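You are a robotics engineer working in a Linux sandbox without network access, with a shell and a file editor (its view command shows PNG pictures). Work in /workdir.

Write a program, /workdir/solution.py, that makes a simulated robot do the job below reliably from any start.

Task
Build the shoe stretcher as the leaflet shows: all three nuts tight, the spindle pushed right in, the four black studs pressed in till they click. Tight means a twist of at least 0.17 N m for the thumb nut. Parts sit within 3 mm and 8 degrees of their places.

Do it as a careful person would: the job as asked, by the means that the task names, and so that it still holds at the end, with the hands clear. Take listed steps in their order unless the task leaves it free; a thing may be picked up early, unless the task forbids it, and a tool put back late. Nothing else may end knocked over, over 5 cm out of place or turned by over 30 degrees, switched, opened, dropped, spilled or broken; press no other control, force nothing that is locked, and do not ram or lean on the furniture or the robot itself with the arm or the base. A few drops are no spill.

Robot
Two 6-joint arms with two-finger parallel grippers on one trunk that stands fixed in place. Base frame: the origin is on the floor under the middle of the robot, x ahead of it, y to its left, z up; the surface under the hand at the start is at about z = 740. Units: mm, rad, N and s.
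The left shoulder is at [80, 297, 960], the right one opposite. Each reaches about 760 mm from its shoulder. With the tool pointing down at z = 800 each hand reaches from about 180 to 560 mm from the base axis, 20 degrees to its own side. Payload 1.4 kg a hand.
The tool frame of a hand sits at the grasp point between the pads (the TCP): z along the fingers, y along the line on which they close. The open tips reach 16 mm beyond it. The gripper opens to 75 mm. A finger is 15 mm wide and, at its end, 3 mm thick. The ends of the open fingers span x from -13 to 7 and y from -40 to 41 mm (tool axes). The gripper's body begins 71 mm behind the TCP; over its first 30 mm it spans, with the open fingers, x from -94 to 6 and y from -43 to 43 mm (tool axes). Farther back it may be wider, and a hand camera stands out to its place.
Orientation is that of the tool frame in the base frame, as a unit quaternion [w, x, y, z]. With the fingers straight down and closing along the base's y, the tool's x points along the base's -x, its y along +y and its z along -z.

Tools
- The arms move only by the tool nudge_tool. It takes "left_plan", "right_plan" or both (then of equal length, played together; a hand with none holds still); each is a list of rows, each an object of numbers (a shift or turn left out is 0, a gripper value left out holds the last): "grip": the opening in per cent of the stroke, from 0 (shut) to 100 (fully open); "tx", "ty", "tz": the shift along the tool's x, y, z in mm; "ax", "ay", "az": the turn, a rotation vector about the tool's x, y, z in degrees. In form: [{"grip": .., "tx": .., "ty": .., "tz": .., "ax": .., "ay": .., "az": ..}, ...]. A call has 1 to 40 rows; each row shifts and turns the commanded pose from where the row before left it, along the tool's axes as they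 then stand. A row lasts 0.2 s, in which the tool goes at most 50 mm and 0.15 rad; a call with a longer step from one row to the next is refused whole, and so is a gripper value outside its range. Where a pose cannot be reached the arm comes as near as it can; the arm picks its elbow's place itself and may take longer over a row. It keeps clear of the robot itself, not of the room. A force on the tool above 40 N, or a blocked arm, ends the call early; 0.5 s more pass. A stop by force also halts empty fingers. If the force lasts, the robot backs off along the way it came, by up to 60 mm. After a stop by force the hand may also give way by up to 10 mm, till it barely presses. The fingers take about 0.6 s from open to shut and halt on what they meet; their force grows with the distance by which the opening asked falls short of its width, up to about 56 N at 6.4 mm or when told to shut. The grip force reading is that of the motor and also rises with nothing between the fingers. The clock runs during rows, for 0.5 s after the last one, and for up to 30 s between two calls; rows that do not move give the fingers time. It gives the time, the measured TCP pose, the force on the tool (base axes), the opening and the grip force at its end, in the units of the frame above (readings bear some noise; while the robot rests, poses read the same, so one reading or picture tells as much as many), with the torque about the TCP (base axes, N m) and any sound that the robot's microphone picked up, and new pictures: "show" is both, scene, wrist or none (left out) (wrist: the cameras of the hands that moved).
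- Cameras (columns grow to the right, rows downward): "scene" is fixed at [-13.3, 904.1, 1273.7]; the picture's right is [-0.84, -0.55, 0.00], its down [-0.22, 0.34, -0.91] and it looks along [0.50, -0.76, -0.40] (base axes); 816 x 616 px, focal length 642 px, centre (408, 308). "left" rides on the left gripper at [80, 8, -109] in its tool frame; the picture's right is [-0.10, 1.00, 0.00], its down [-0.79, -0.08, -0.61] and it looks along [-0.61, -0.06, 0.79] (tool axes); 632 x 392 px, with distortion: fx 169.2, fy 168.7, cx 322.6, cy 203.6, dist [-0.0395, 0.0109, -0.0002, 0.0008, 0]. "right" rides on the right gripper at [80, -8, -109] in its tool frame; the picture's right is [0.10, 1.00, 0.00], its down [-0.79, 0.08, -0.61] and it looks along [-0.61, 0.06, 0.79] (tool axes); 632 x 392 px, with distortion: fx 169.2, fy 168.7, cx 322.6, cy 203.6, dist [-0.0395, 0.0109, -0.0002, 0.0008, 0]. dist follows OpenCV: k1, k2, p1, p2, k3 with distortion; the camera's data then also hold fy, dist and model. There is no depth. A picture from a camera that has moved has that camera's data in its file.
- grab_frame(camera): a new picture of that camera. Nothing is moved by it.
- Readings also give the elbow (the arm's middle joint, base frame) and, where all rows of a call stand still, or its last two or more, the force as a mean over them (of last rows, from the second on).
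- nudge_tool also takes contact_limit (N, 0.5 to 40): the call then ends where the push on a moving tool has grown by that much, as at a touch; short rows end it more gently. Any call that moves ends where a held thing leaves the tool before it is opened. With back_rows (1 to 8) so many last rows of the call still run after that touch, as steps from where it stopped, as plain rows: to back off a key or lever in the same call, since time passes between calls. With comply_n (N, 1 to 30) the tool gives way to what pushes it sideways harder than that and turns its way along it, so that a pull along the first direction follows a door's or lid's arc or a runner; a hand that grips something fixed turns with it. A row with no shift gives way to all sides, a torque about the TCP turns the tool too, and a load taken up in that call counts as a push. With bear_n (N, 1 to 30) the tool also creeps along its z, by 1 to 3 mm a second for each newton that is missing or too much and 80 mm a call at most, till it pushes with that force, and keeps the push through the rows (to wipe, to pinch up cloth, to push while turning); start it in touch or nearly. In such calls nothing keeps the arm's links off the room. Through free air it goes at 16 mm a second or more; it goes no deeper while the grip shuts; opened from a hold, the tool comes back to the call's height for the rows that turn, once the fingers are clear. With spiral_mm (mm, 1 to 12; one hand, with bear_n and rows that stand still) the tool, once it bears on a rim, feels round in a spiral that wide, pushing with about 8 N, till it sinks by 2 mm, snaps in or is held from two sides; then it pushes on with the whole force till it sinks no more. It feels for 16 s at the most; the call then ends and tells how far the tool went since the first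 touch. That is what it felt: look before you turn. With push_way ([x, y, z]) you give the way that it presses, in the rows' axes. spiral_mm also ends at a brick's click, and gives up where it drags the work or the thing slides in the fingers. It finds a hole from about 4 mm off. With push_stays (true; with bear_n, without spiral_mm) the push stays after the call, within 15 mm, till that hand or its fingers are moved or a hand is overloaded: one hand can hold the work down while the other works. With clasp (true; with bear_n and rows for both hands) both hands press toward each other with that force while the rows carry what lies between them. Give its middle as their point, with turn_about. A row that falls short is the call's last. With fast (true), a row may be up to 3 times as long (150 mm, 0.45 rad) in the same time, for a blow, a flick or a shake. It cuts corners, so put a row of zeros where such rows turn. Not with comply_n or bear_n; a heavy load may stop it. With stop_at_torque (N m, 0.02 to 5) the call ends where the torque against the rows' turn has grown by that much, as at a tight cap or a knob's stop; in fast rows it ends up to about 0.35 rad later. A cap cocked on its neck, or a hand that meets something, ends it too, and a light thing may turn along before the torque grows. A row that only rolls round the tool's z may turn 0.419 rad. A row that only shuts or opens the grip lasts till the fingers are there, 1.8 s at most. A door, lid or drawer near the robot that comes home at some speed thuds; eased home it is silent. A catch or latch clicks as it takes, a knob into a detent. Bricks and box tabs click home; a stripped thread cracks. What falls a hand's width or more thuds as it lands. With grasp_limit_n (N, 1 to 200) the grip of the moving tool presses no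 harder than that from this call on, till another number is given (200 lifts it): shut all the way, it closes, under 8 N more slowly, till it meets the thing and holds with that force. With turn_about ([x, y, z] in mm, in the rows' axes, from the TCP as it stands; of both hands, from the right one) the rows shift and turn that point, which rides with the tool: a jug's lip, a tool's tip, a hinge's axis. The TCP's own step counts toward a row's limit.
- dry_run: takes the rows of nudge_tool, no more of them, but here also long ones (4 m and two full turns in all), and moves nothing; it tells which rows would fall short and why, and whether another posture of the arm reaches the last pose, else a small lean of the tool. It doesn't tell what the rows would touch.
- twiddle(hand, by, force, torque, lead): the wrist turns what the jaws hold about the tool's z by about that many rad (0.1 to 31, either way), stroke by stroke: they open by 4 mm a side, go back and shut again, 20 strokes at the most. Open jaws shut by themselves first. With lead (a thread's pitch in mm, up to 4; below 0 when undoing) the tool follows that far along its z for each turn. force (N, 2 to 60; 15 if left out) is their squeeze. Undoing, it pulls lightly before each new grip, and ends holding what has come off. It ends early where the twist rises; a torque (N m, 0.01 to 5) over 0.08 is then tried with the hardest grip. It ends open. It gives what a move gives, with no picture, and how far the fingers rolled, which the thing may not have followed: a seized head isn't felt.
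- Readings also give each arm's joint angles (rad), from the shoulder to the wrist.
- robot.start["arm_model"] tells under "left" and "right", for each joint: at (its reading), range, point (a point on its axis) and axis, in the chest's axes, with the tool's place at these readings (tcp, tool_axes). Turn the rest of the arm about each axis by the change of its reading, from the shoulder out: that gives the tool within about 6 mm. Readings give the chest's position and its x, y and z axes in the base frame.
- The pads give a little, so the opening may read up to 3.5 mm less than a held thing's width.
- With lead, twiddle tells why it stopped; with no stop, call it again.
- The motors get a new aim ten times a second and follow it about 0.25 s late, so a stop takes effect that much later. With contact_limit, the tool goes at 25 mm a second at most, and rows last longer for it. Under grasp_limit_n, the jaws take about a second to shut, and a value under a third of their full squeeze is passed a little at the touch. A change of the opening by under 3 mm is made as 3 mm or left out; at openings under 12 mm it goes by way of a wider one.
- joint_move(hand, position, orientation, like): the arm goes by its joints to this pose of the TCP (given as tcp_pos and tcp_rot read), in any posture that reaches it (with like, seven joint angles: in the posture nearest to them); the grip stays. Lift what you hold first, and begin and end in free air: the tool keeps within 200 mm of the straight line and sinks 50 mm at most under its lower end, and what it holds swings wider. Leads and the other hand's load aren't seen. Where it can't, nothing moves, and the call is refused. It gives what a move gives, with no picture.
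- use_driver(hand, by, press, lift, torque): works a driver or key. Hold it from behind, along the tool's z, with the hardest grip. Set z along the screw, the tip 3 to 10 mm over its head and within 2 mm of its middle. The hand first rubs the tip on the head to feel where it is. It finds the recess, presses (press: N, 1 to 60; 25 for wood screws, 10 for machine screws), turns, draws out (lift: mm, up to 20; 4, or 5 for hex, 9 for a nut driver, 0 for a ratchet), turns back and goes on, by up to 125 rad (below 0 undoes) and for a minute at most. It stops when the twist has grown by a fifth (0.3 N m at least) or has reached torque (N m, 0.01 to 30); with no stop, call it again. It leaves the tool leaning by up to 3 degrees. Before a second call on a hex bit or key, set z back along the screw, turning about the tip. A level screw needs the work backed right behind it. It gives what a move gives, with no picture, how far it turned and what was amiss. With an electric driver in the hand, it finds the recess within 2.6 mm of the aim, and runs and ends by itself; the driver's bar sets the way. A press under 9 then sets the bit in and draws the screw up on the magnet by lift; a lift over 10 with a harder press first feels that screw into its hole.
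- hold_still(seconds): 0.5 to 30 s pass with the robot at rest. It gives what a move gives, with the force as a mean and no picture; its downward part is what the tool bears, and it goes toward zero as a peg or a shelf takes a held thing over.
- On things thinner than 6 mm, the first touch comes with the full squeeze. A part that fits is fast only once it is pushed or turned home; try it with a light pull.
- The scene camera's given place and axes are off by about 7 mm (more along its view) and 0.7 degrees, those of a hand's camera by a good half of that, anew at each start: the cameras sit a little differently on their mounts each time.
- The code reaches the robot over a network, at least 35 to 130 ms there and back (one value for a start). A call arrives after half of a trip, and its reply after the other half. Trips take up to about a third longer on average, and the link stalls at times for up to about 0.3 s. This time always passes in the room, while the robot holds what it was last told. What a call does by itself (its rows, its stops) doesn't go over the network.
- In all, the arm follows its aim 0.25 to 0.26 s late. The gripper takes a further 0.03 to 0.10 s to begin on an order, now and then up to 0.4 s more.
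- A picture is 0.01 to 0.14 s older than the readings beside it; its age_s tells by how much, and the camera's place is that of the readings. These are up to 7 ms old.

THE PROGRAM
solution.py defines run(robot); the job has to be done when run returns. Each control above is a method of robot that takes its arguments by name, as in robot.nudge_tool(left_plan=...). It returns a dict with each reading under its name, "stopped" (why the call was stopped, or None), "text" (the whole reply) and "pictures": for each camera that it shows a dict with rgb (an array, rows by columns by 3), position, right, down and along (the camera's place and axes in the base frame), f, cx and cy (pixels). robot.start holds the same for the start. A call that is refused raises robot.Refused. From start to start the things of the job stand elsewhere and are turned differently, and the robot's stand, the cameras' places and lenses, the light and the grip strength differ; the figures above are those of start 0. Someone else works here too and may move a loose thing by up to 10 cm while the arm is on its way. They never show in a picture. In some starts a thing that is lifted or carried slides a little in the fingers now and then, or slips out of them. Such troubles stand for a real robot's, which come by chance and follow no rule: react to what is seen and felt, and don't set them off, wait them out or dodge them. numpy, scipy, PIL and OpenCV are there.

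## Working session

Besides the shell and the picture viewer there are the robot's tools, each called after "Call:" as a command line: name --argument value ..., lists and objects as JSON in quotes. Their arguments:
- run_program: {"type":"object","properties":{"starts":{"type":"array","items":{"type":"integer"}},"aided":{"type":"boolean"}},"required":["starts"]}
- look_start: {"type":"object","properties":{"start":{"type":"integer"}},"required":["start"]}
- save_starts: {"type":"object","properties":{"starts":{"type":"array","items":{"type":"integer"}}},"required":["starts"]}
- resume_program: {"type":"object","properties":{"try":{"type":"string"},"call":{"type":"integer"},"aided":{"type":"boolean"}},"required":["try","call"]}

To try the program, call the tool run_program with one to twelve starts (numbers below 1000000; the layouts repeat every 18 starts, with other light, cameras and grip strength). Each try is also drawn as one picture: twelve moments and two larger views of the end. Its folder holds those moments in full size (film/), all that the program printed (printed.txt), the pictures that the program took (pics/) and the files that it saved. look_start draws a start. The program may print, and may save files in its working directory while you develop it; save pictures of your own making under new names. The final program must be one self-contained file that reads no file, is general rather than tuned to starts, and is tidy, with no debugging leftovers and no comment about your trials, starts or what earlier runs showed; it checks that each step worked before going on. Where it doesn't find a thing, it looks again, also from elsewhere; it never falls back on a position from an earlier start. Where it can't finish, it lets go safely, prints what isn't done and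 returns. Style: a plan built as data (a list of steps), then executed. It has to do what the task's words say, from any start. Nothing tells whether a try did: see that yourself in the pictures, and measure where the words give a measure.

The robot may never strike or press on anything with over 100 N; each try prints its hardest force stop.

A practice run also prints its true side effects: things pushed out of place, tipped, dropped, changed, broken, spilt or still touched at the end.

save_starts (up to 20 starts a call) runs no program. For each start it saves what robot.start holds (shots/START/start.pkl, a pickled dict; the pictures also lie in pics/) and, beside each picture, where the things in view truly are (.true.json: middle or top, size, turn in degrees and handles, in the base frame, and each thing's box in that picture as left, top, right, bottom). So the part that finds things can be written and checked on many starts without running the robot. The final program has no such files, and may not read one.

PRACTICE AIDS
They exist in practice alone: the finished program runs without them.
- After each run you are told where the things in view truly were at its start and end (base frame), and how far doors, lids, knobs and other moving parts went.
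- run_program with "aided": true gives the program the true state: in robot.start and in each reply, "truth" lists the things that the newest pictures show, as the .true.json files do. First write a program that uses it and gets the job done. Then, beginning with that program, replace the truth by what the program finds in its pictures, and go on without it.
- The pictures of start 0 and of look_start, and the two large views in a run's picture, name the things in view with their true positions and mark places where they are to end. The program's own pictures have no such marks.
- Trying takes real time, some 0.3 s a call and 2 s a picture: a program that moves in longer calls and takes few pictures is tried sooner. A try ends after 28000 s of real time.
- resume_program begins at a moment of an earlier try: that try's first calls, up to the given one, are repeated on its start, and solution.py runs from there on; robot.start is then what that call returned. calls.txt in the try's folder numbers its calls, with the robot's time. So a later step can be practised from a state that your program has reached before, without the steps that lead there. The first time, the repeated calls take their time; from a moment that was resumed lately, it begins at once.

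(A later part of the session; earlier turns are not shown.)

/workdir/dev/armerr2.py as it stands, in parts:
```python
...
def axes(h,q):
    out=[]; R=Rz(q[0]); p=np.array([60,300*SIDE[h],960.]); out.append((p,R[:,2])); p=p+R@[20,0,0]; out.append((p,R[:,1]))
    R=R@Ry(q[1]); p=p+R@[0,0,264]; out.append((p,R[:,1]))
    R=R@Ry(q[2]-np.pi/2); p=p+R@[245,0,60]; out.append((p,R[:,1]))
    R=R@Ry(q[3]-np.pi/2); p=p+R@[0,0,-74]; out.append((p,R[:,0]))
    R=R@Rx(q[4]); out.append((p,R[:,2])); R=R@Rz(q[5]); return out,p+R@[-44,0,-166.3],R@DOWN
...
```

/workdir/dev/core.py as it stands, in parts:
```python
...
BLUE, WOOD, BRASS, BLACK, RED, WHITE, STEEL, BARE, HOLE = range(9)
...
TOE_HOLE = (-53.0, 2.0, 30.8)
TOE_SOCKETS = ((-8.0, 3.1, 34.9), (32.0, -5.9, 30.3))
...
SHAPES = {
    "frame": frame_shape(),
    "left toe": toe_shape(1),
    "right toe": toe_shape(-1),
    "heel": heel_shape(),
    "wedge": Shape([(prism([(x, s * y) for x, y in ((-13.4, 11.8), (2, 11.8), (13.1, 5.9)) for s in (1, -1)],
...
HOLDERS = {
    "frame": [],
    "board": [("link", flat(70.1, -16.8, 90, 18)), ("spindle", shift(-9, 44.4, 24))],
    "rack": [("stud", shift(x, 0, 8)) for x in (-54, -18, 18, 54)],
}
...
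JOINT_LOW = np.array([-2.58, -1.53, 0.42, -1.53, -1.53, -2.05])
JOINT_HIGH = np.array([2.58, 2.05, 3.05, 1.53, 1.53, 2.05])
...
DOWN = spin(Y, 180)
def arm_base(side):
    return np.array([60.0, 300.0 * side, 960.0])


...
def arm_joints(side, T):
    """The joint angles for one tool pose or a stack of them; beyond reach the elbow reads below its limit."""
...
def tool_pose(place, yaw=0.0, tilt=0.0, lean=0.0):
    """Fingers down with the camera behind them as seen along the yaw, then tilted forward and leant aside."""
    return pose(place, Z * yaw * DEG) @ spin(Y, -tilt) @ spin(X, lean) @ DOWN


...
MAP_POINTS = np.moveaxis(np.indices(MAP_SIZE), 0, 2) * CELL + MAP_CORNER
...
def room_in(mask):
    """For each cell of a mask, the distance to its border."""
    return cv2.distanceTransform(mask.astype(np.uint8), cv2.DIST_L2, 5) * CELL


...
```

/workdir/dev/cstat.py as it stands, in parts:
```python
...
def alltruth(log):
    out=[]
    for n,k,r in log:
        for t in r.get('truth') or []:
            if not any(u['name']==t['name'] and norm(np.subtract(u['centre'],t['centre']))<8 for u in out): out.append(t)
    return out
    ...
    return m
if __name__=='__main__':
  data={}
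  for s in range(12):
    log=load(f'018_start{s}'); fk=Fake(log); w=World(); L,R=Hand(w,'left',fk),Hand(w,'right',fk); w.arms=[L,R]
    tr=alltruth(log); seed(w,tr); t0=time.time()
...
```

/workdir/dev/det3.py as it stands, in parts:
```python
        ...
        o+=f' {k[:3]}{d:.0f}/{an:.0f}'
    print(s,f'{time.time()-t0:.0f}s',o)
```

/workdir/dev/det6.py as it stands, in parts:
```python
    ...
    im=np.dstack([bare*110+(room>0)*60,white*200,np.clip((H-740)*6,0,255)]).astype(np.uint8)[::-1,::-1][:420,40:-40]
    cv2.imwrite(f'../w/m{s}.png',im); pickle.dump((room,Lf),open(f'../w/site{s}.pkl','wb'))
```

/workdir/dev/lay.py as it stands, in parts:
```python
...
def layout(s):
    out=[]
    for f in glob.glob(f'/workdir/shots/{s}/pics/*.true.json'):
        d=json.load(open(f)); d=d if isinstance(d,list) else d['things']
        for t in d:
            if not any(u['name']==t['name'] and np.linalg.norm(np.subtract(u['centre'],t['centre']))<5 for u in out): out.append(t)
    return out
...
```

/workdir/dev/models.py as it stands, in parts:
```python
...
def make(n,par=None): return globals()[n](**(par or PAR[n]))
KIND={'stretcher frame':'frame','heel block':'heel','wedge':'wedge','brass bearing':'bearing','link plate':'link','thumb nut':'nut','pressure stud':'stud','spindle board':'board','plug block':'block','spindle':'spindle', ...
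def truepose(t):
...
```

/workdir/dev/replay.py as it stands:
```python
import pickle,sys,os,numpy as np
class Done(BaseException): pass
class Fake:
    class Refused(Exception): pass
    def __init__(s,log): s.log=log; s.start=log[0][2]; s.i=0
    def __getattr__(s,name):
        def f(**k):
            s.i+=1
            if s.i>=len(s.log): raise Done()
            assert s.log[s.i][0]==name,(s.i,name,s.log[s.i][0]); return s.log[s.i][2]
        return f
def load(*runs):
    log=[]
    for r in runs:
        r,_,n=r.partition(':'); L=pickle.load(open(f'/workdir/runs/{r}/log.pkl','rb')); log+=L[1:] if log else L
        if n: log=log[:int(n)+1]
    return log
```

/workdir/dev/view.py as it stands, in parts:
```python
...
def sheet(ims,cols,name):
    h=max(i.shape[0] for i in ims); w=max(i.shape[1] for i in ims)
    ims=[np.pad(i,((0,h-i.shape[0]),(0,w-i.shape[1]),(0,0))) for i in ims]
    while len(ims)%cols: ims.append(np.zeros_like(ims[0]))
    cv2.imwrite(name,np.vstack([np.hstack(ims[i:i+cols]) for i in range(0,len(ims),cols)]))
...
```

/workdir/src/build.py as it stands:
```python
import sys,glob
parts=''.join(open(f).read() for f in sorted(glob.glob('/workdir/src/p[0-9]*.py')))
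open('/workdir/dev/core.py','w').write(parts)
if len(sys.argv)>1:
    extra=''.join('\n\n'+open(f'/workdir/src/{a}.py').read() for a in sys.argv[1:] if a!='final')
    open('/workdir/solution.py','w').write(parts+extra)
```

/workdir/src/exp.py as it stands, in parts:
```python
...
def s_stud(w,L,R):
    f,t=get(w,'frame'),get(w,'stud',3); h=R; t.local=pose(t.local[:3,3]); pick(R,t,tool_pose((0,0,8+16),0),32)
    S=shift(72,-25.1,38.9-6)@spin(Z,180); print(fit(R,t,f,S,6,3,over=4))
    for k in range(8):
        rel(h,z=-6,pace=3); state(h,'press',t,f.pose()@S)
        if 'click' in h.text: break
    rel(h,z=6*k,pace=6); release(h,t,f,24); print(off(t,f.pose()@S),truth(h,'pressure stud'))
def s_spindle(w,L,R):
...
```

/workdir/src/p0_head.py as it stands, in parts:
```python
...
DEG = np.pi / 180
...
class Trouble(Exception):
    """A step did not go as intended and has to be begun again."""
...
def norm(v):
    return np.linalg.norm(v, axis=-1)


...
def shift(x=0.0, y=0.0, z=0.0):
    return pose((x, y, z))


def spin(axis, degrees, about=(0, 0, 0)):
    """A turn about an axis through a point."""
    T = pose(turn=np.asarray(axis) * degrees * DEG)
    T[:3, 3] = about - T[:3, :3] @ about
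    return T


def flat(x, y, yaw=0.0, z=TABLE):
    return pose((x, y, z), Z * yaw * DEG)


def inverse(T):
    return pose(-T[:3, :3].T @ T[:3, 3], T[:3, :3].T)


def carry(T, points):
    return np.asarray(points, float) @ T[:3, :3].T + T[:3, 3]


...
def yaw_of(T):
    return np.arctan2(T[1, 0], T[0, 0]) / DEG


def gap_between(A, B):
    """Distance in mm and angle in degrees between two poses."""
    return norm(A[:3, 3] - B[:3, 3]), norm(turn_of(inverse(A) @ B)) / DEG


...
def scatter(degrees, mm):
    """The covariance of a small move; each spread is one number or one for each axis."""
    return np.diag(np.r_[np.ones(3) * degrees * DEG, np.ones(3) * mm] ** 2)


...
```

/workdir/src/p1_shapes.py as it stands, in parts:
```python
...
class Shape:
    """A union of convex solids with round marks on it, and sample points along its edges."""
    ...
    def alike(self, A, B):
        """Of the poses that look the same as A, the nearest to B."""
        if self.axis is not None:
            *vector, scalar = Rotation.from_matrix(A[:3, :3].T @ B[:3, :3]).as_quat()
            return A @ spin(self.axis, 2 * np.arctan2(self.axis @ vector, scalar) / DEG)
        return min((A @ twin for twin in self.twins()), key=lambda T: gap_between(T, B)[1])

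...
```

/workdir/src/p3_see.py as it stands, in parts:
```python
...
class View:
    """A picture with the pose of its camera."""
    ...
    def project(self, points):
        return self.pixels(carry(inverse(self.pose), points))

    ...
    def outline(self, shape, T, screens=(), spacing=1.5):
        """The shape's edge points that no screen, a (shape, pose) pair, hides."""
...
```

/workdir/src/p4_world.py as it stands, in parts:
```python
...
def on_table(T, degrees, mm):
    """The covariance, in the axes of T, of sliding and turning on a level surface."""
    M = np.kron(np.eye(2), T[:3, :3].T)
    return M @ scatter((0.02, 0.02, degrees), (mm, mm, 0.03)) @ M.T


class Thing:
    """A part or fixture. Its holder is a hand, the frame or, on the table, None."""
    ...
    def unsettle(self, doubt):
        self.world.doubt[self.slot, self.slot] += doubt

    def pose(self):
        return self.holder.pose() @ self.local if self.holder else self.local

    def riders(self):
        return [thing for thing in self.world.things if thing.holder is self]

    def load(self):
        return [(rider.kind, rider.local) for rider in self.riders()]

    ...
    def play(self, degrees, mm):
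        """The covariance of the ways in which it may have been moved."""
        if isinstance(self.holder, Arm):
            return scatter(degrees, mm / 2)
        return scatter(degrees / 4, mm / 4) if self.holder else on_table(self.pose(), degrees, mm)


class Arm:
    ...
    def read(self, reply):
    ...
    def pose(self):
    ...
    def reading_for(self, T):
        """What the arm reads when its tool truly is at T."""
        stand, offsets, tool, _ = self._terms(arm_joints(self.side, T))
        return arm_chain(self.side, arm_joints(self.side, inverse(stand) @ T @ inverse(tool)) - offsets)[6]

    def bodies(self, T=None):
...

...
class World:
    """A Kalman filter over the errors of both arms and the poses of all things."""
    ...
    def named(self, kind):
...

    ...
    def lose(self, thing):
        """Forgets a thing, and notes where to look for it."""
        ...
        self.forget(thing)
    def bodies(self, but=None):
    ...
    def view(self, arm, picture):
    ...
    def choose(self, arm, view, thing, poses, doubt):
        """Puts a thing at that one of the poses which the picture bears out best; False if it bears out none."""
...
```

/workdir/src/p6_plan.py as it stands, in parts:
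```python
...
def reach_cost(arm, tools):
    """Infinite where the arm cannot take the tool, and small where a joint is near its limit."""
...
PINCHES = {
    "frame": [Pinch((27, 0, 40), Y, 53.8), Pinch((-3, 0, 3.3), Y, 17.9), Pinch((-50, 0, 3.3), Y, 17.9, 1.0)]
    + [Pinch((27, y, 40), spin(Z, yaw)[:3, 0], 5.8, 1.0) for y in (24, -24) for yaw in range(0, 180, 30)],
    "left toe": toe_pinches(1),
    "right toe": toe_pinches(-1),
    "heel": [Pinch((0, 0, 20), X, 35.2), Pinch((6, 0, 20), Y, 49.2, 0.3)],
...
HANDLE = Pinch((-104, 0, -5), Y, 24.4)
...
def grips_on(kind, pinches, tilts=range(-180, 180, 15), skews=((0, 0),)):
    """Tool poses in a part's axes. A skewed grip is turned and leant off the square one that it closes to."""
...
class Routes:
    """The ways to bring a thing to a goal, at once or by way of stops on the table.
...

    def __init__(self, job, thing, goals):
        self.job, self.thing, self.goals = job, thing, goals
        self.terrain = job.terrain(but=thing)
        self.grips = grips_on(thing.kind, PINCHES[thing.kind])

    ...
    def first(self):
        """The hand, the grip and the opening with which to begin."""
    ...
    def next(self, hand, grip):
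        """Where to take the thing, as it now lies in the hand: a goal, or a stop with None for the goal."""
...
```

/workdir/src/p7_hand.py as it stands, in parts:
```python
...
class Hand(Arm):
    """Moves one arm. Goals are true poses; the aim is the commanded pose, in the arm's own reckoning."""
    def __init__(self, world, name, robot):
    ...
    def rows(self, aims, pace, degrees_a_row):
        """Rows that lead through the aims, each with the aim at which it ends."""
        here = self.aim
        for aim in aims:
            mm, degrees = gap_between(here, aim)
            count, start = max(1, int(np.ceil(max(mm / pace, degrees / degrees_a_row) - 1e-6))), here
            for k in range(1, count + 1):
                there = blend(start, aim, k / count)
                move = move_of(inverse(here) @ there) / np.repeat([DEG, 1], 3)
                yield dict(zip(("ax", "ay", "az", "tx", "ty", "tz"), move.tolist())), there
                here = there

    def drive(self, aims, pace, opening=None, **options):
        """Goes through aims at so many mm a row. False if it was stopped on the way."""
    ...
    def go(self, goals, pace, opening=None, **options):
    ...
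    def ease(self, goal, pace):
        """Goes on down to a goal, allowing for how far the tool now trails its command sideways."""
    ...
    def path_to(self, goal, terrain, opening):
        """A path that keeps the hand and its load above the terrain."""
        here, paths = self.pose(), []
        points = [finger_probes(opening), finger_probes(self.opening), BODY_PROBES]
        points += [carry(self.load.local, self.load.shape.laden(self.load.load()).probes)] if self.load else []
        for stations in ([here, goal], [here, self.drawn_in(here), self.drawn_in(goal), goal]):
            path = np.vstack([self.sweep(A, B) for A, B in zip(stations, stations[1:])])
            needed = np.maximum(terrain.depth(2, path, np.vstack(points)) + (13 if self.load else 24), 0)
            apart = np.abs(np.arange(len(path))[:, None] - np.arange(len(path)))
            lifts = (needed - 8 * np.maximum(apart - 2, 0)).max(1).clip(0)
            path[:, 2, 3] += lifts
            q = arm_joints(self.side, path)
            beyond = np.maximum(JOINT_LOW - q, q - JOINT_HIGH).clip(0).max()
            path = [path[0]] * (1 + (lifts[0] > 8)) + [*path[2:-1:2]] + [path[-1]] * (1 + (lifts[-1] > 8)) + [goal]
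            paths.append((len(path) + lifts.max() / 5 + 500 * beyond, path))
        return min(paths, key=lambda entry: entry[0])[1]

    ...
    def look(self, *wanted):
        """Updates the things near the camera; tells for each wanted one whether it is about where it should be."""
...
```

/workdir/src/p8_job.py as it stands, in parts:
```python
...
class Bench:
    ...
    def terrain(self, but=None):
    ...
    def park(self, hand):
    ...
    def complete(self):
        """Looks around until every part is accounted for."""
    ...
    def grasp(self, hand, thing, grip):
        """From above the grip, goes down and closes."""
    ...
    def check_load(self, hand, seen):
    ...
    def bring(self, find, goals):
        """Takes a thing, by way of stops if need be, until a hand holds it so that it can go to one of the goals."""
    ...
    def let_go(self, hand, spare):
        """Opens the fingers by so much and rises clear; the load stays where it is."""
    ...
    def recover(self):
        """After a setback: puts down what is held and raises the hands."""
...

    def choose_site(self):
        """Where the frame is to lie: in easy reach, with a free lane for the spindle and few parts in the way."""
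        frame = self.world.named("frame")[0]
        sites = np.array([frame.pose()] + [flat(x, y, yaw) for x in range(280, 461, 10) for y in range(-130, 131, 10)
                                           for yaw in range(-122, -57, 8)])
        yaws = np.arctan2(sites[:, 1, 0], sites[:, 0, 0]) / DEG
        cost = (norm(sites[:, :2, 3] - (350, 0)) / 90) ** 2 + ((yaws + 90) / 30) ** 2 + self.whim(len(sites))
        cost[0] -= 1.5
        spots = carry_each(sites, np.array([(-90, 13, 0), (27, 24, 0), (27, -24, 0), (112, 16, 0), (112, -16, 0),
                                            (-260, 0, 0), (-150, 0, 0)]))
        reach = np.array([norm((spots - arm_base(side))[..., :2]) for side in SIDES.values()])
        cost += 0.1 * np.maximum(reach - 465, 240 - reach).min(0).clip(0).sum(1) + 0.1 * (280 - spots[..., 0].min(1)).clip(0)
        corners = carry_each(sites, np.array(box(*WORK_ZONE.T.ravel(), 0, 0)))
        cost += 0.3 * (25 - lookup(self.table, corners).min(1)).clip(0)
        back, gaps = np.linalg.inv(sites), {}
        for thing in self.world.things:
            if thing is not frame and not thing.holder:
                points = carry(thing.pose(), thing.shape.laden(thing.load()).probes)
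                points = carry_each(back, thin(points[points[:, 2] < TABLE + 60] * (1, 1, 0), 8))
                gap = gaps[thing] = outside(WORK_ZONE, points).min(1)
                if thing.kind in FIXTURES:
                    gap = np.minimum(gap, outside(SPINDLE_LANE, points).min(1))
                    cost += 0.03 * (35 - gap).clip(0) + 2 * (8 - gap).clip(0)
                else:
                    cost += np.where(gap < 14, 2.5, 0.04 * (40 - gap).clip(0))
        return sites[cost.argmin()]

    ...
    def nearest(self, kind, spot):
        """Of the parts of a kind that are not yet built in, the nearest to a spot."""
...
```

```bash
cd /workdir/src; export OMP_NUM_THREADS=1 OPENBLAS_NUM_THREADS=1
cat > p9_build.py <<'E'


# ---------------------------------------------------------------- building

@dataclass
class Seat:
    """A part's place in the frame's axes, and heights above it: where the part first meets the work, where the
    fingers let go, and where it then rests. The seat moves with the toe blocks named as its guides."""
    kind: str
    place: np.ndarray
    entry: float
    release: float = 0.0
    rest: float = 0.0
    pivot: tuple = (0, 0, 0)
    guides: tuple = ()


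TOE_PLACES = {"left toe": shift(80, 22, 4), "right toe": shift(80, -22, 4)}
PECKS = [(r * np.cos(2.4 * k), r * np.sin(2.4 * k), 0.8 * r * np.sin(1.7 * k)) for k in range(20) for r in [0.55 * k ** 0.5]]
NUT_GRIP, NUT_OPENING, NUT_PRESS, TIGHT = 20.5, 32, 22, 0.24


class Builder(Bench):
    """The operations that put the stretcher together."""

    def spot(self, seat):
        frame, place = self.frame(), seat.place.copy()
        guided = [t.local @ inverse(TOE_PLACES[t.kind]) @ place for t in frame.riders() if t.kind in seat.guides]
        place[:2, 3] = np.mean(guided or [place], axis=0)[:2, 3]
        return frame.pose() @ place

    def offset(self, thing, seat):
        """How far a thing's pivot is from where it is to end, in the frame's axes."""
        return carry(inverse(self.spot(seat)), carry(thing.pose(), seat.pivot)) - seat.pivot

    def occupant(self, seat):
        self.complete()
        return next((t for t in self.frame().riders() if t.kind == seat.kind and norm(self.offset(t, seat)[1:2]) < 5
                     and (t.kind == "spindle" or norm(self.offset(t, seat)[:2]) < 5)), None)

    def sight(self, hand, *things):
        """Sees how the frame and the hand's load now lie."""
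        frame = self.frame()
        seen = hand.look(frame, *filter(None, [*things, hand.load]))
        if hand.load:
            self.check_load(hand, seen)
        if seen[0] is False and frame.score < 0.35:
            self.world.lose(frame)
            raise Trouble("the frame has been moved")

    def bring_to(self, seat, stations):
        """Gives the hand that holds a part for this seat, and the turn of the part that it is to keep."""
        twins = SHAPES[seat.kind].twins()
        hand, goal = self.bring(lambda: self.nearest(seat.kind, self.spot(seat)[:3, 3]),
                                lambda: [[self.spot(seat) @ T @ twin for T in stations] for twin in twins])
        return hand, min(twins, key=lambda twin: gap_between(self.spot(seat) @ twin, goal[0])[1])

    def insert(self, seat):
        """Lowers a part onto its seat. Where it lands on a rim, it is raised and tried again a little aside."""
        hand, twin = self.bring_to(seat, [shift(z=seat.release)])
        thing, peck = hand.load, 0
        lowest = seat.release - (1 if seat.release > seat.rest else 5)

        def tool(height):
            x, y, yaw = PECKS[peck]
            return self.spot(seat) @ shift(x, y, height) @ twin @ spin(Z, yaw, seat.pivot) @ inverse(thing.local)

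        self.move(hand, tool(seat.entry + 15))
        self.sight(hand)
        hand.go([tool(seat.entry + 5)], 4)
        self.sight(hand)
        aim = seat.entry - 7
        hand.ease(tool(aim), 3)
        for _ in range(45):
            height = self.offset(thing, seat)[2]
            if height < seat.release + 2.5 and aim <= lowest:
                return hand, twin
            if height > max(aim + 4.5, seat.release + 2.5):
                peck, aim = peck + 1, height - 7
                if peck == len(PECKS):
                    break
                if peck % 5 == 0:
                    hand.go([tool(height + 6)], 4)
                    self.sight(hand)
                    aim = min(height, self.offset(thing, seat)[2]) - 7
                hand.go([tool(aim + 13), tool(aim + 10), tool(aim)], 4)
            else:
                peck, aim = 0, max(height - 16, lowest)
                hand.go([tool(aim)], 5)
        raise Trouble(f"the {seat.kind} did not go in")

    def height_on(self, hand, thing, seat):
        """Sees how high a part that was let go sits above its place."""
        frame = self.frame()
        frame.unsettle(frame.play(1, 1))
        self.sight(hand)
        turned = pose(turn=thing.shape.alike(np.eye(4), thing.local)[:3, :3])
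        poses = [self.spot(seat) @ shift(z=height) @ turned for height in np.arange(seat.rest, seat.entry + 2, 3)]
        if not self.world.choose(hand, hand.view, thing, poses, scatter(1.2, 1)):
            self.world.lose(thing)
            raise Trouble(f"the {seat.kind} is not on its seat")
        return self.offset(thing, seat)[2]

    def leave(self, hand, seat, twin):
        thing = hand.load
        self.let_go(hand, 8)
        thing.place(self.spot(seat) @ shift(z=seat.rest) @ twin, scatter(0.7, 0.7), self.frame())
        return self.height_on(hand, thing, seat)

    def fit(self, seat):
        """Puts a part on its seat."""
        thing = self.occupant(seat)
        if thing and self.offset(thing, seat)[2] < seat.rest + 2:
            return
        if thing:
            thing.place(thing.pose(), scatter(1, 1))
        hand, twin = self.insert(seat)
        if self.leave(hand, seat, twin) > seat.rest + 2:
            raise Trouble(f"the {seat.kind} did not go right down")

    def press_stud(self, seat):
        """Sets a stud in its socket and presses until it clicks."""
        if self.occupant(seat):
            return
        hand, twin = self.insert(seat)
        start, clicked = hand.aim, False
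        for depth in range(8, 41, 4):
            hand.drive([shift(z=-depth) @ start], 4)
            clicked = "heard" in hand.text and any(sound in hand.text for sound in ("snap", "click"))
            if clicked:
                break
        hand.drive([shift(z=4) @ start], 8)
        if not clicked:
            raise Trouble("a stud did not click")
        self.leave(hand, seat, twin)

    def stroke_for(self, seat):
        """The hand that can turn a nut farthest at one go, and the tool's yaws along that stroke."""
        centre, options = carry(self.spot(seat), Z * NUT_GRIP), []
        for hand, span in itertools.product(self.hands, (200, 160, 120, 80)):
            bearing = np.arctan2(*(centre - arm_base(hand.side))[1::-1]) / DEG
            for middle in (0, 60, -60):
                yaws = bearing + middle + np.linspace(span / 2, -span / 2, span // 20 + 1)
                cost = reach_cost(hand, np.array([tool_pose(centre + Z * z, yaw) for yaw in yaws for z in (-15, 30)]))
                options.append((cost.mean() - span / 40 + 0.5 * hand.parked, len(options), hand, yaws))
        cost, _, hand, yaws = min(options)
        if np.isinf(cost):
            raise Trouble("a nut is out of reach")
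        return hand, yaws

    def tighten(self, seat):
        """Spins a nut down stroke by stroke, and tightens it while pressing the frame onto the table."""
        self.fit(seat)
        nut, (hand, yaws) = self.occupant(seat), self.stroke_for(seat)

        def tool(yaw, lower=0.0):
            return tool_pose(carry(self.spot(seat), Z * (height + NUT_GRIP - lower)), yaw)

        height = self.offset(nut, seat)[2]
        self.move(hand, tool(yaws[0], -25), NUT_OPENING)
        for _ in range(round(11 * 360 / np.ptp(yaws))):
            self.frame().unsettle(self.frame().play(1.5, 1.5))
            nut.unsettle(scatter(0.1, (0.1, 0.1, 0.3)))
            self.sight(hand, nut)
            height = max(self.offset(nut, seat)[2], 0)
            hand.go([tool(yaws[0])], 6)
            if height > 0.9 + np.ptp(yaws) / 360:
                hand.drive([hand.aim] + [hand.reading_for(tool(yaw, 1.5)) for yaw in yaws[1:]], 60, 0, fast=True)
            elif self.bear_and_turn(hand, tool, yaws):
                return self.let_go(hand, 10)
            if abs(hand.opening + 1 - PINCHES["nut"][0].width) > 4:
                raise Trouble("the fingers are not round the nut")
            nut.local = shift(z=-min(np.ptp(yaws) / 360, height)) @ nut.local
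            hand.drive([hand.aim] + [hand.reading_for(tool(yaw, -2)) for yaw in yaws[-2::-1]], 60, NUT_OPENING, fast=True)
        raise Trouble("a nut did not get tight")

    def bear_and_turn(self, hand, tool, yaws):
        """One slow stroke under pressure; True as soon as the nut is tight."""
        hand.drive([hand.aim, hand.reading_for(tool(yaws[0], NUT_PRESS))], 8, 0)
        yaw, twist = yaws[0], 0.0
        while twist < TIGHT and yaw > yaws[-1]:
            yaw = max(yaw - (16 if twist < 0.1 else 5), yaws[-1])
            hand.go([tool(yaw, NUT_PRESS)], 20)
            twist = hand.torque[2]
        hand.go([tool(yaw + 2.5, NUT_PRESS), tool(yaw + 2.5)], 8)
        return twist >= TIGHT

    def feed(self, hand, seat, twin, depths):
        """Pushes the spindle along its bore to these distances from home; where it catches, it is tried a little aside."""
        spindle, frame = hand.load, self.frame()

        def tool(depth, peck=0):
            return self.spot(seat) @ shift(depth, *(1.6 * np.array(PECKS[peck][:2]))) @ twin @ inverse(spindle.local)

        for depth in depths:
            for peck in range(8):
                hand.go([tool(depth - 14, peck)] * (peck > 0) + [tool(depth, peck)], 8)
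                frame.unsettle(frame.play(1, 3))
                self.sight(hand)
                if self.offset(spindle, seat)[0] > depth - 8:
                    break
            else:
                raise Trouble("the spindle caught in its bore")

    def push_spindle(self, seat):
        """Feeds the spindle through the heel by its rod, then pushes it home by its handle."""
        if not self.occupant(seat):
            hand, twin = self.bring_to(seat, [shift(-195), shift(-88)])
            spindle = hand.load
            for above in (20, 0):
                self.move(hand, shift(z=20) @ self.spot(seat) @ shift(-195) @ twin @ inverse(spindle.local)) if above \
                    else hand.go([self.spot(seat) @ shift(-195) @ twin @ inverse(spindle.local)], 5)
                self.sight(hand)
            self.feed(hand, seat, twin, (-168, -88))
            self.let_go(hand, 20)
            spindle.place(spindle.pose(), scatter(1, 1), self.frame())
        spindle = self.occupant(seat)
        spindle.local = spindle.shape.alike(spindle.local, np.eye(4))
        grips = grips_on("spindle", [HANDLE])
        grips = grips[np.abs(grips.tool[:, 2, 1]) < 0.1]
        routes = Routes(self, spindle, [[spindle.pose(), self.spot(seat)]], grips)
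        hand, grip, opening = routes.first()
        self.move(hand, self.above(hand, spindle.pose() @ grip.tool), opening)
        self.sight(hand, spindle)
        self.grasp(hand, spindle, grip)
        self.sight(hand)
        self.feed(hand, seat, np.eye(4), [depth for depth in (-44, -4) if depth > self.offset(spindle, seat)[0]])
        hand.go([self.spot(seat) @ shift(10) @ inverse(spindle.local)], 3)
        self.let_go(hand, 14)
        spindle.place(self.spot(seat), scatter(0.5, (2, 0.5, 0.5)), self.frame())
        self.frame().unsettle(self.frame().play(2, 5))
        self.sight(hand, spindle)
        if self.offset(spindle, seat)[0] < -2:
            raise Trouble("the spindle is not right in")


# ---------------------------------------------------------------- the plan

def toe_seat(kind, side):
    return Seat(kind, TOE_PLACES[kind], 47, pivot=(TOE_HOLE[0], side * TOE_HOLE[1], 0))


def nut_seat(x, y, z):
    return Seat("nut", shift(x, y, z), 12, 6, 6)


def stud_seat(toe, side, x, y, z):
    return Seat("stud", TOE_PLACES[toe] @ shift(x, side * y, z - 6), 6, 1.5, guides=(toe,))


TOES = {"right toe": -1, "left toe": 1}
PLAN = [
    ("look over the table", Builder.survey),
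    ("lay the frame", Builder.lay_frame),
    *((f"fit the {toe} block", Builder.fit, toe_seat(toe, side)) for toe, side in TOES.items()),
    ("fit the wedge", Builder.fit, Seat("wedge", shift(71, 0, 4), 36, 10, guides=tuple(TOES))),
    ("fit the bearing", Builder.fit, Seat("bearing", shift(27, 0, 4), 31, 13, guides=tuple(TOES))),
    ("fit the heel block", Builder.fit, Seat("heel", shift(-92.1, 0, 4), 46, pivot=(2.1, 13.5, 0))),
    ("fit the link plate", Builder.fit, Seat("link", shift(27, 0, 35), 16, 10)),
    ("tighten the right nut", Builder.tighten, nut_seat(27, -24, 39)),
    ("tighten the left nut", Builder.tighten, nut_seat(27, 24, 39)),
    ("tighten the heel nut", Builder.tighten, nut_seat(-90, 13.5, 38)),
    ("push the spindle in", Builder.push_spindle, Seat("spindle", shift(-48, 0, 18.3), 0)),
    *((f"press the {row} stud into the {toe} block", Builder.press_stud, stud_seat(toe, side, *socket))
      for row, socket in zip(("rear", "front"), TOE_SOCKETS) for toe, side in TOES.items()),
]
ATTEMPTS = 6


def carry_out(builder, name, operation, *details):
    """Does one step, beginning it again after each setback. True when it is done."""
    for builder.setbacks in range(ATTEMPTS):
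        try:
            if builder.setbacks:
                builder.recover()
            operation(builder, *details)
            print(f"Done: {name}.")
            return True
        except Trouble as trouble:
            print(f"Setback ({name}): {trouble}.")
    return False


def run(robot):
    builder = Builder(robot)
    for number, step in enumerate(PLAN):
        if not carry_out(builder, *step):
            print("Not done:", "; ".join(name for name, *_ in PLAN[number:]))
            break
    builder.withdraw()
E
python - <<'E'
def sub(f,old,new,n=1):
    s=open(f).read(); assert old in s,(f,old); open(f,'w').write(s.replace(old,new))
sub('p6_plan.py','''    def __init__(self, job, thing, goals):''','''    def __init__(self, job, thing, goals, grips=None):''')
sub('p6_plan.py','''self.grips = grips_on(thing.kind, PINCHES[thing.kind])''','''self.grips = grips_on(thing.kind, PINCHES[thing.kind]) if grips is None else grips''')
sub('p7_hand.py','move.tolist())), there','move.round(4).tolist())), there')
sub('p7_hand.py','+ (13 if self.load else 24), 0)','+ margin, 0)')
sub('p7_hand.py','''        here, paths = self.pose(), []
''','''        here, paths = self.pose(), []
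        margin = (13 if self.load else 24) + 35 * bool(self.world.lost)
''')
sub('p8_job.py','''    def choose_site(self):''','''    def withdraw(self):
        """Lets go of everything and takes the hands clear."""
        for action in (self.recover, *(lambda hand=hand: self.park(hand) for hand in self.hands)):
            try:
                action()
            except Trouble as trouble:
                print(f"While withdrawing: {trouble}.")

    def choose_site(self):''')
E
cat > lab.py <<'E'
import pickle, time, os, io, sys
np.set_printoptions(precision=1,suppress=True,linewidth=200)
NAMES={'stretcher frame':'frame','heel block':'heel','wedge':'wedge','brass bearing':'bearing','link plate':'link','thumb nut':'nut','pressure stud':'stud','spindle board':'board','plug block':'rack','spindle':'spindle','left toe block':'left toe','right toe block':'right toe'}
def truepose(t):
    k=NAMES[t['name']]; x,y,z=t['centre']
    return flat(x,y,t['yaw'],764. if k=='spindle' else t['foot_top_z'][0])
def drawview(view,objs,sc=2,screens=()):
    im=cv2.resize(np.clip(view.image[...,::-1]-20,0,255).astype(np.uint8),None,fx=sc,fy=sc,interpolation=cv2.INTER_CUBIC)
    for k,(sh,T) in enumerate(objs):
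        o=view.outline(sh,T,[b for j,b in enumerate(objs) if j!=k]+list(screens),spacing=2.5)
        for (u,v),r in zip((o.pixels+.5)*sc-.5,o.rim): cv2.circle(im,(int(u*16),int(v*16)),10,(0,255,0) if r else (255,0,255),-1,cv2.LINE_AA,4)
    return im
def seed(world,truth):
    for t in truth:
        k=NAMES.get(t['name'])
        if k and not any(u.kind==k and norm(u.pose()[:2,3]-t['centre'][:2])<12 for u in world.things):
            T=truepose(t); d=on_table(T,.6,1.)
            if k in('spindle','link','stud'): d=d+scatter(.3,.3)
            Thing(world,k,T,d)
def show(T): return f'{T[:3,3].round()} y{yaw_of(T):.0f}'+(f' up{T[2,:3]}' if T[2,2]<.98 else '')
def showtool(T): return f'{T[:3,3].round()} z{T[:3,2]} yaw{yaw_of(T@DOWN):.0f}'
E
python build.py
cat > ../dev/plan1.py <<'E'
from cstat import *
import glob,json,sys
def layout(s):
    out=[]
    fs=glob.glob(f'/workdir/shots/{s}/pics/*.true.json')
    ds=[json.load(open(f)) for f in fs]; ds=[d if isinstance(d,list) else d['things'] for d in ds]
    if s<12: ds.append(alltruth(load(f'018_start{s}')))
    for d in ds:
        for t in d:
            if not any(u['name']==t['name'] and np.linalg.norm(np.subtract(u['centre'],t['centre']))<5 for u in out): out.append(t)
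    return out
log=load('018_start0'); st=log[0][2]; del log
def make(s):
    b=Builder(type('R',(),{'start':st})); w=b.world; L=layout(s)
    seed(w,[t for t in L if t['name'] not in('pressure stud','link plate','spindle')])
    for h in ('board','rack'):
        H=w.named(h)[0]
        for k,T in HOLDERS[h]: Thing(w,k,H.pose()@T,scatter(.1,.1),H)
    lf=[t for t in L if t['name']=='leaflet'][0]
    Thing(w,'leaflet',flat(*lf['centre'][:2],lf['yaw'])@shift(y=-104),scatter(0,0))
    b.table=pickle.load(open(f'../w/site{s}.pkl','rb'))[0] if s<12 else room_in((MAP_POINTS[...,0]>170)&(np.abs(MAP_POINTS[...,1]+50)<480))
    return b
class Sim:
    pass
def fake(b):
    out=[]
    def move(hand,goal,opening=None):
        if not hasattr(hand,'at'): hand.at=tool_pose((330,300*hand.side,900))
        hand.pose=lambda:hand.at
        p=hand.path_to(goal,b.terrain(hand.load),opening or hand.opening); q=arm_joints(hand.side,np.array(p))
        bad=np.maximum(JOINT_LOW-q,q-JOINT_HIGH).max()
        if bad>0: out.append(f'!path{bad:.2f}')
        hand.at=goal
        if opening: hand.opening=opening
    def take(find,goals):
        t=find(); r=Routes(b,t,goals()); h,g,o=r.first(); T=t.pose()@g.tool
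        move(h,b.above(h,T),o); h.at=shift(z=22)@T; t.place(h.at@inverse(g.square),scatter(1,1),h); h.load=t; h.opening=g.width
        sk=gap_between(g.tool,g.square)[1]
        out.append(f'{t.kind[:5]}:{h.name[0]}{np.degrees(np.arccos(-T[2,2]+1e-12*T[2,2])):.0f}'+(f'~{sk:.0f}' if sk>1 else '')+(f'o{o-g.width:.0f}' if o-g.width<15 else ''))
        return h,g,r
    def set_down(h,T):
        t=h.load; move(h,shift(z=15)@T@inverse(t.local)); h.load=None; t.place(T,scatter(1,1)); h.at=shift(z=35)@h.at; out.append(f'>({T[0,3]:.0f},{T[1,3]:.0f},{yaw_of(T):.0f})')
    b.take,b.set_down,b.complete=take,set_down,lambda:None
    def put(seat):
        h,twin=b.bring_to(seat,[shift(-195),shift(-88)] if seat.kind=='spindle' else [shift(z=seat.release)]); t=h.load
        T=b.spot(seat)@(shift(-195,0,20) if seat.kind=='spindle' else shift(z=seat.entry+15))@twin@inverse(t.local); move(h,T)
        h.load=None; t.place(b.spot(seat)@twin,scatter(1,1),b.frame())
        if seat.kind=='nut': out.append('s%.0f'%np.ptp(b.stroke_for(seat)[1]))
    return out,put
if __name__=='__main__':
  for s in map(int,sys.argv[1:]):
    t0=time.time(); b=make(s); out,put=fake(b)
    for name,op,*a in PLAN[1:]:
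        try:
            put(*a) if a else op(b)
        except Trouble as e:
            out.append(f'!!{e}')
            for h in b.hands: h.load=None
    print(s,f'{time.time()-t0:.0f}s',' '.join(out),flush=True)
E
cd ../dev; python plan1.py 2 1
```

```text
2 10s beari:l15 >(530,220,-90) frame:l0 >(300,0,-90) right:r0 left :r0 wedge:l0 beari:l0 heel:l0 link:l0 nut:r0 s200 nut:r0 s200 nut:r0 s200 spind:l0 stud:r15 stud:r15 stud:r15 stud:r15
1 10s beari:l0 >(410,220,0) frame:l0 >(340,0,-90) right:r0 left :r0 wedge:l0 >(450,50,60) wedge:l0 beari:l0 heel:r0 link:l0 nut:r0 s200 nut:r0 s200 nut:r0 s200 spind:l15 stud:r15 stud:r15 stud:r15 stud:r15
```

```bash
cd /workdir/dev; export OMP_NUM_THREADS=1 OPENBLAS_NUM_THREADS=1; (python plan1.py 0 3 4 5 6 7 8 9 > ../w/a.txt 2>&1 &  python plan1.py 10 11 12 13 14 15 16 17 > ../w/b.txt 2>&1; wait); cat ../w/a.txt ../w/b.txt | sed -e 's/ s200//g' -e 's/stud:/s:/g' -e 's/nut:/n:/g'
```

```text
Traceback (most recent call last):
  File "/workdir/dev/plan1.py", line 52, in <module>
    t0=time.time(); b=make(s); out,put=fake(b)
                      ~~~~^^^
  File "/workdir/dev/plan1.py", line 19, in make
    lf=[t for t in L if t['name']=='leaflet'][0]
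       ~~~~~~~~~~~~~~~~~~~~~~~~~~~~~~~~~~~~~~^^^
IndexError: list index out of range
Traceback (most recent call last):
  File "/workdir/dev/plan1.py", line 52, in <module>
    t0=time.time(); b=make(s); out,put=fake(b)
                      ~~~~^^^
  File "/workdir/dev/plan1.py", line 19, in make
    lf=[t for t in L if t['name']=='leaflet'][0]
       ~~~~~~~~~~~~~~~~~~~~~~~~~~~~~~~~~~~~~~^^^
IndexError: list index out of range
```

```bash
cd /workdir/dev; export OMP_NUM_THREADS=1 OPENBLAS_NUM_THREADS=1
python - <<'E'
s=open('plan1.py').read()
s=s.replace("""    lf=[t for t in L if t['name']=='leaflet'][0]
    Thing(w,'leaflet',flat(*lf['centre'][:2],lf['yaw'])@shift(y=-104),scatter(0,0))""","""    lf=[flat(*t['centre'][:2],t['yaw'])@shift(y=-96) for t in L if t['name']=='leaflet']+([pickle.load(open(f'../w/site{s}.pkl','rb'))[1]] if s<12 else [])
    if lf: Thing(w,'leaflet',lf[0]@shift(y=-8),scatter(0,0))
    else: print('noleaf',s)""")
open('plan1.py','w').write(s)
E
(python plan1.py 0 3 4 5 6 7 8 9 > ../w/a.txt 2>&1 &  python plan1.py 10 11 12 13 14 15 16 17 > ../w/b.txt 2>&1; wait); cat ../w/a.txt ../w/b.txt | sed -e 's/ s200//g' -e 's/stud:/s:/g' -e 's/nut:/n:/g'
```

```text
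0 10s frame:l0 >(380,120,-90) right:r30 left :r40~15 >(501,-0,-90) left :l15 wedge:l0 >(490,220,90) wedge:l0 beari:l52~15 >(490,220,0) beari:l0 heel:l0 link:l15o11 n:r0 n:r0 n:r0 >(400,-90,120) n:l0 spind:l30 s:l0 s:r0 s:r0 s:r0
3 9s frame:r0 >(330,-40,-82) right:r0 left :r0 wedge:r15 beari:l30 >(440,0,150) beari:r0 heel:r15 link:l0 n:r0 n:r0 n:r0 spind:l0 s:r15 s:r15 s:r0 s:r0
4 11s frame:r0 >(320,0,-90) right:r0 left :r15 >(489,-190,90) left :r0 wedge:l0 beari:l0 heel:l0 >(420,220,0) heel:l0 link:l0 n:r0 n:r0 n:r0 spind:l15 s:r0 s:r0 s:r0 s:r0
5 11s frame:r30 >(420,-20,-82) right:r0 left :r15~15 >(449,-290,90) left :r0 wedge:l45 >(420,-240,120) wedge:r0 beari:l35~15 >(310,-50,180) beari:r0 heel:l0 link:l15 n:l0 n:r0 n:r0 spind:l15 s:r0 s:r0 s:r0 s:r0
6 11s frame:r15 >(410,60,-82) right:r0 left :r15 wedge:l0 >(310,-50,120) wedge:r0 beari:l0 heel:l15 link:l0 n:l0 n:r0 n:r0 >(310,-10,150) n:l0 spind:l0 s:r15 s:r15 s:r15 s:r15
7 11s frame:r15 >(360,-10,-90) right:r0 left :r18~23 >(449,-260,90) left :r0 wedge:l15 >(470,-40,120) wedge:r0 !!there is no way to bring the bearing heel:r15 link:l0 n:r0 n:r0 n:r0 spind:l15 s:r0 s:r0 s:r0 s:r0
8 12s beari:l0 >(420,250,0) heel:l15 >(420,330,0) frame:l0 >(420,70,-90) right:r0 left :r52~43 >(529,140,90) left :l0 wedge:l0 >(490,250,90) wedge:l0 beari:l0 heel:l0 link:l30o11 n:r30 n:r0 n:r30 spind:l45 s:r0 s:r0 s:r0 s:r0
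9 11s beari:l0 >(490,60,60) wedge:r0 >(450,-220,0) frame:l30 >(380,40,-90) right:r0 left :r15 >(509,-290,90) left :r0 wedge:r0 >(450,-220,90) wedge:r0 beari:l0 heel:l0 link:l30 n:r0 n:r0 n:r15 spind:l15 s:r0 s:r0 s:r0 s:r0
10 11s frame:l0 >(410,60,-90) right:r0 left :r30 wedge:l0 beari:l0 heel:l0 link:l0 n:r0 n:r0 n:r0 >(310,0,0) n:l0 spind:l0 s:r0 s:r0 s:r0 s:r0
11 9s frame:r0 >(370,50,-90) right:r15 left :r30 >(489,-290,90) left :r0 wedge:l0 >(420,230,90) wedge:l0 beari:l0 heel:l45 >(420,250,0) heel:l0 link:l15o11 n:r0 n:r0 n:r15 spind:l30 s:r0 s:r0 s:r0 s:r0
Traceback (most recent call last):
  File "/workdir/dev/plan1.py", line 53, in <module>
    t0=time.time(); b=make(s); out,put=fake(b)
                      ~~~~^^^
  File "/workdir/dev/plan1.py", line 17, in make
    H=w.named(h)[0]
      ~~~~~~~~~~^^^
IndexError: list index out of range
```

```bash
cd /workdir; df -h /workdir | tail -1; du -sh runs; ls runs/018_start0/pics | head -12; head -5 runs/018_start0/calls.txt; ls runs/017_start2/pics | head -4; ls start0/pics
cd dev; export OMP_NUM_THREADS=1; cat > t5.py <<'E'
from cstat import *
from view import lookat,sheet
ims=[]
for s in (0,1,2,3):
    st=pickle.load(open(f'../shots/{s}/start.pkl','rb')); w=World(); L=Hand(w,'left',type('R',(),{'start':st})); w.arms=[L]
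    v=View(st['pictures']['scene']); T=L.pose()
    CAM=Shape([([(x,y,z) for x,z in ((97,-96),(63,-122),(77,-140),(111,-114)) for y in (-30,30)],BLACK)],step=2)
    im=drawview(v,[(CAM,T)]+L.bodies()[:2],3); c=(v.project(carry(T,(20,0,-70)))*3).astype(int); im=np.pad(im,((400,400),(400,400),(0,0)))
    ims.append(np.clip(im[c[1]+110:c[1]+690,c[0]+180:c[0]+620].astype(int)*2,0,255).astype(np.uint8))
sheet(ims,4,'../w/a.png')
E
python t5.py
```

```text
/dev/vda        252G  2.2G   79G   3% /
709M	runs
000_left.json
000_left.png
000_right.json
000_right.png
000_scene.json
000_scene.png
002_left.json
002_left.png
003_left.json
003_left.png
005_left.json
005_left.png
1 2.8 s nudge_tool
2 4.8 s nudge_tool
3 6.7 s nudge_tool
4 8.7 s nudge_tool
5 10.7 s nudge_tool
245_right.json
245_right.png
249_right.json
249_right.png
000_left.json
000_left.png
000_right.json
000_right.png
000_scene.json
000_scene.png
```

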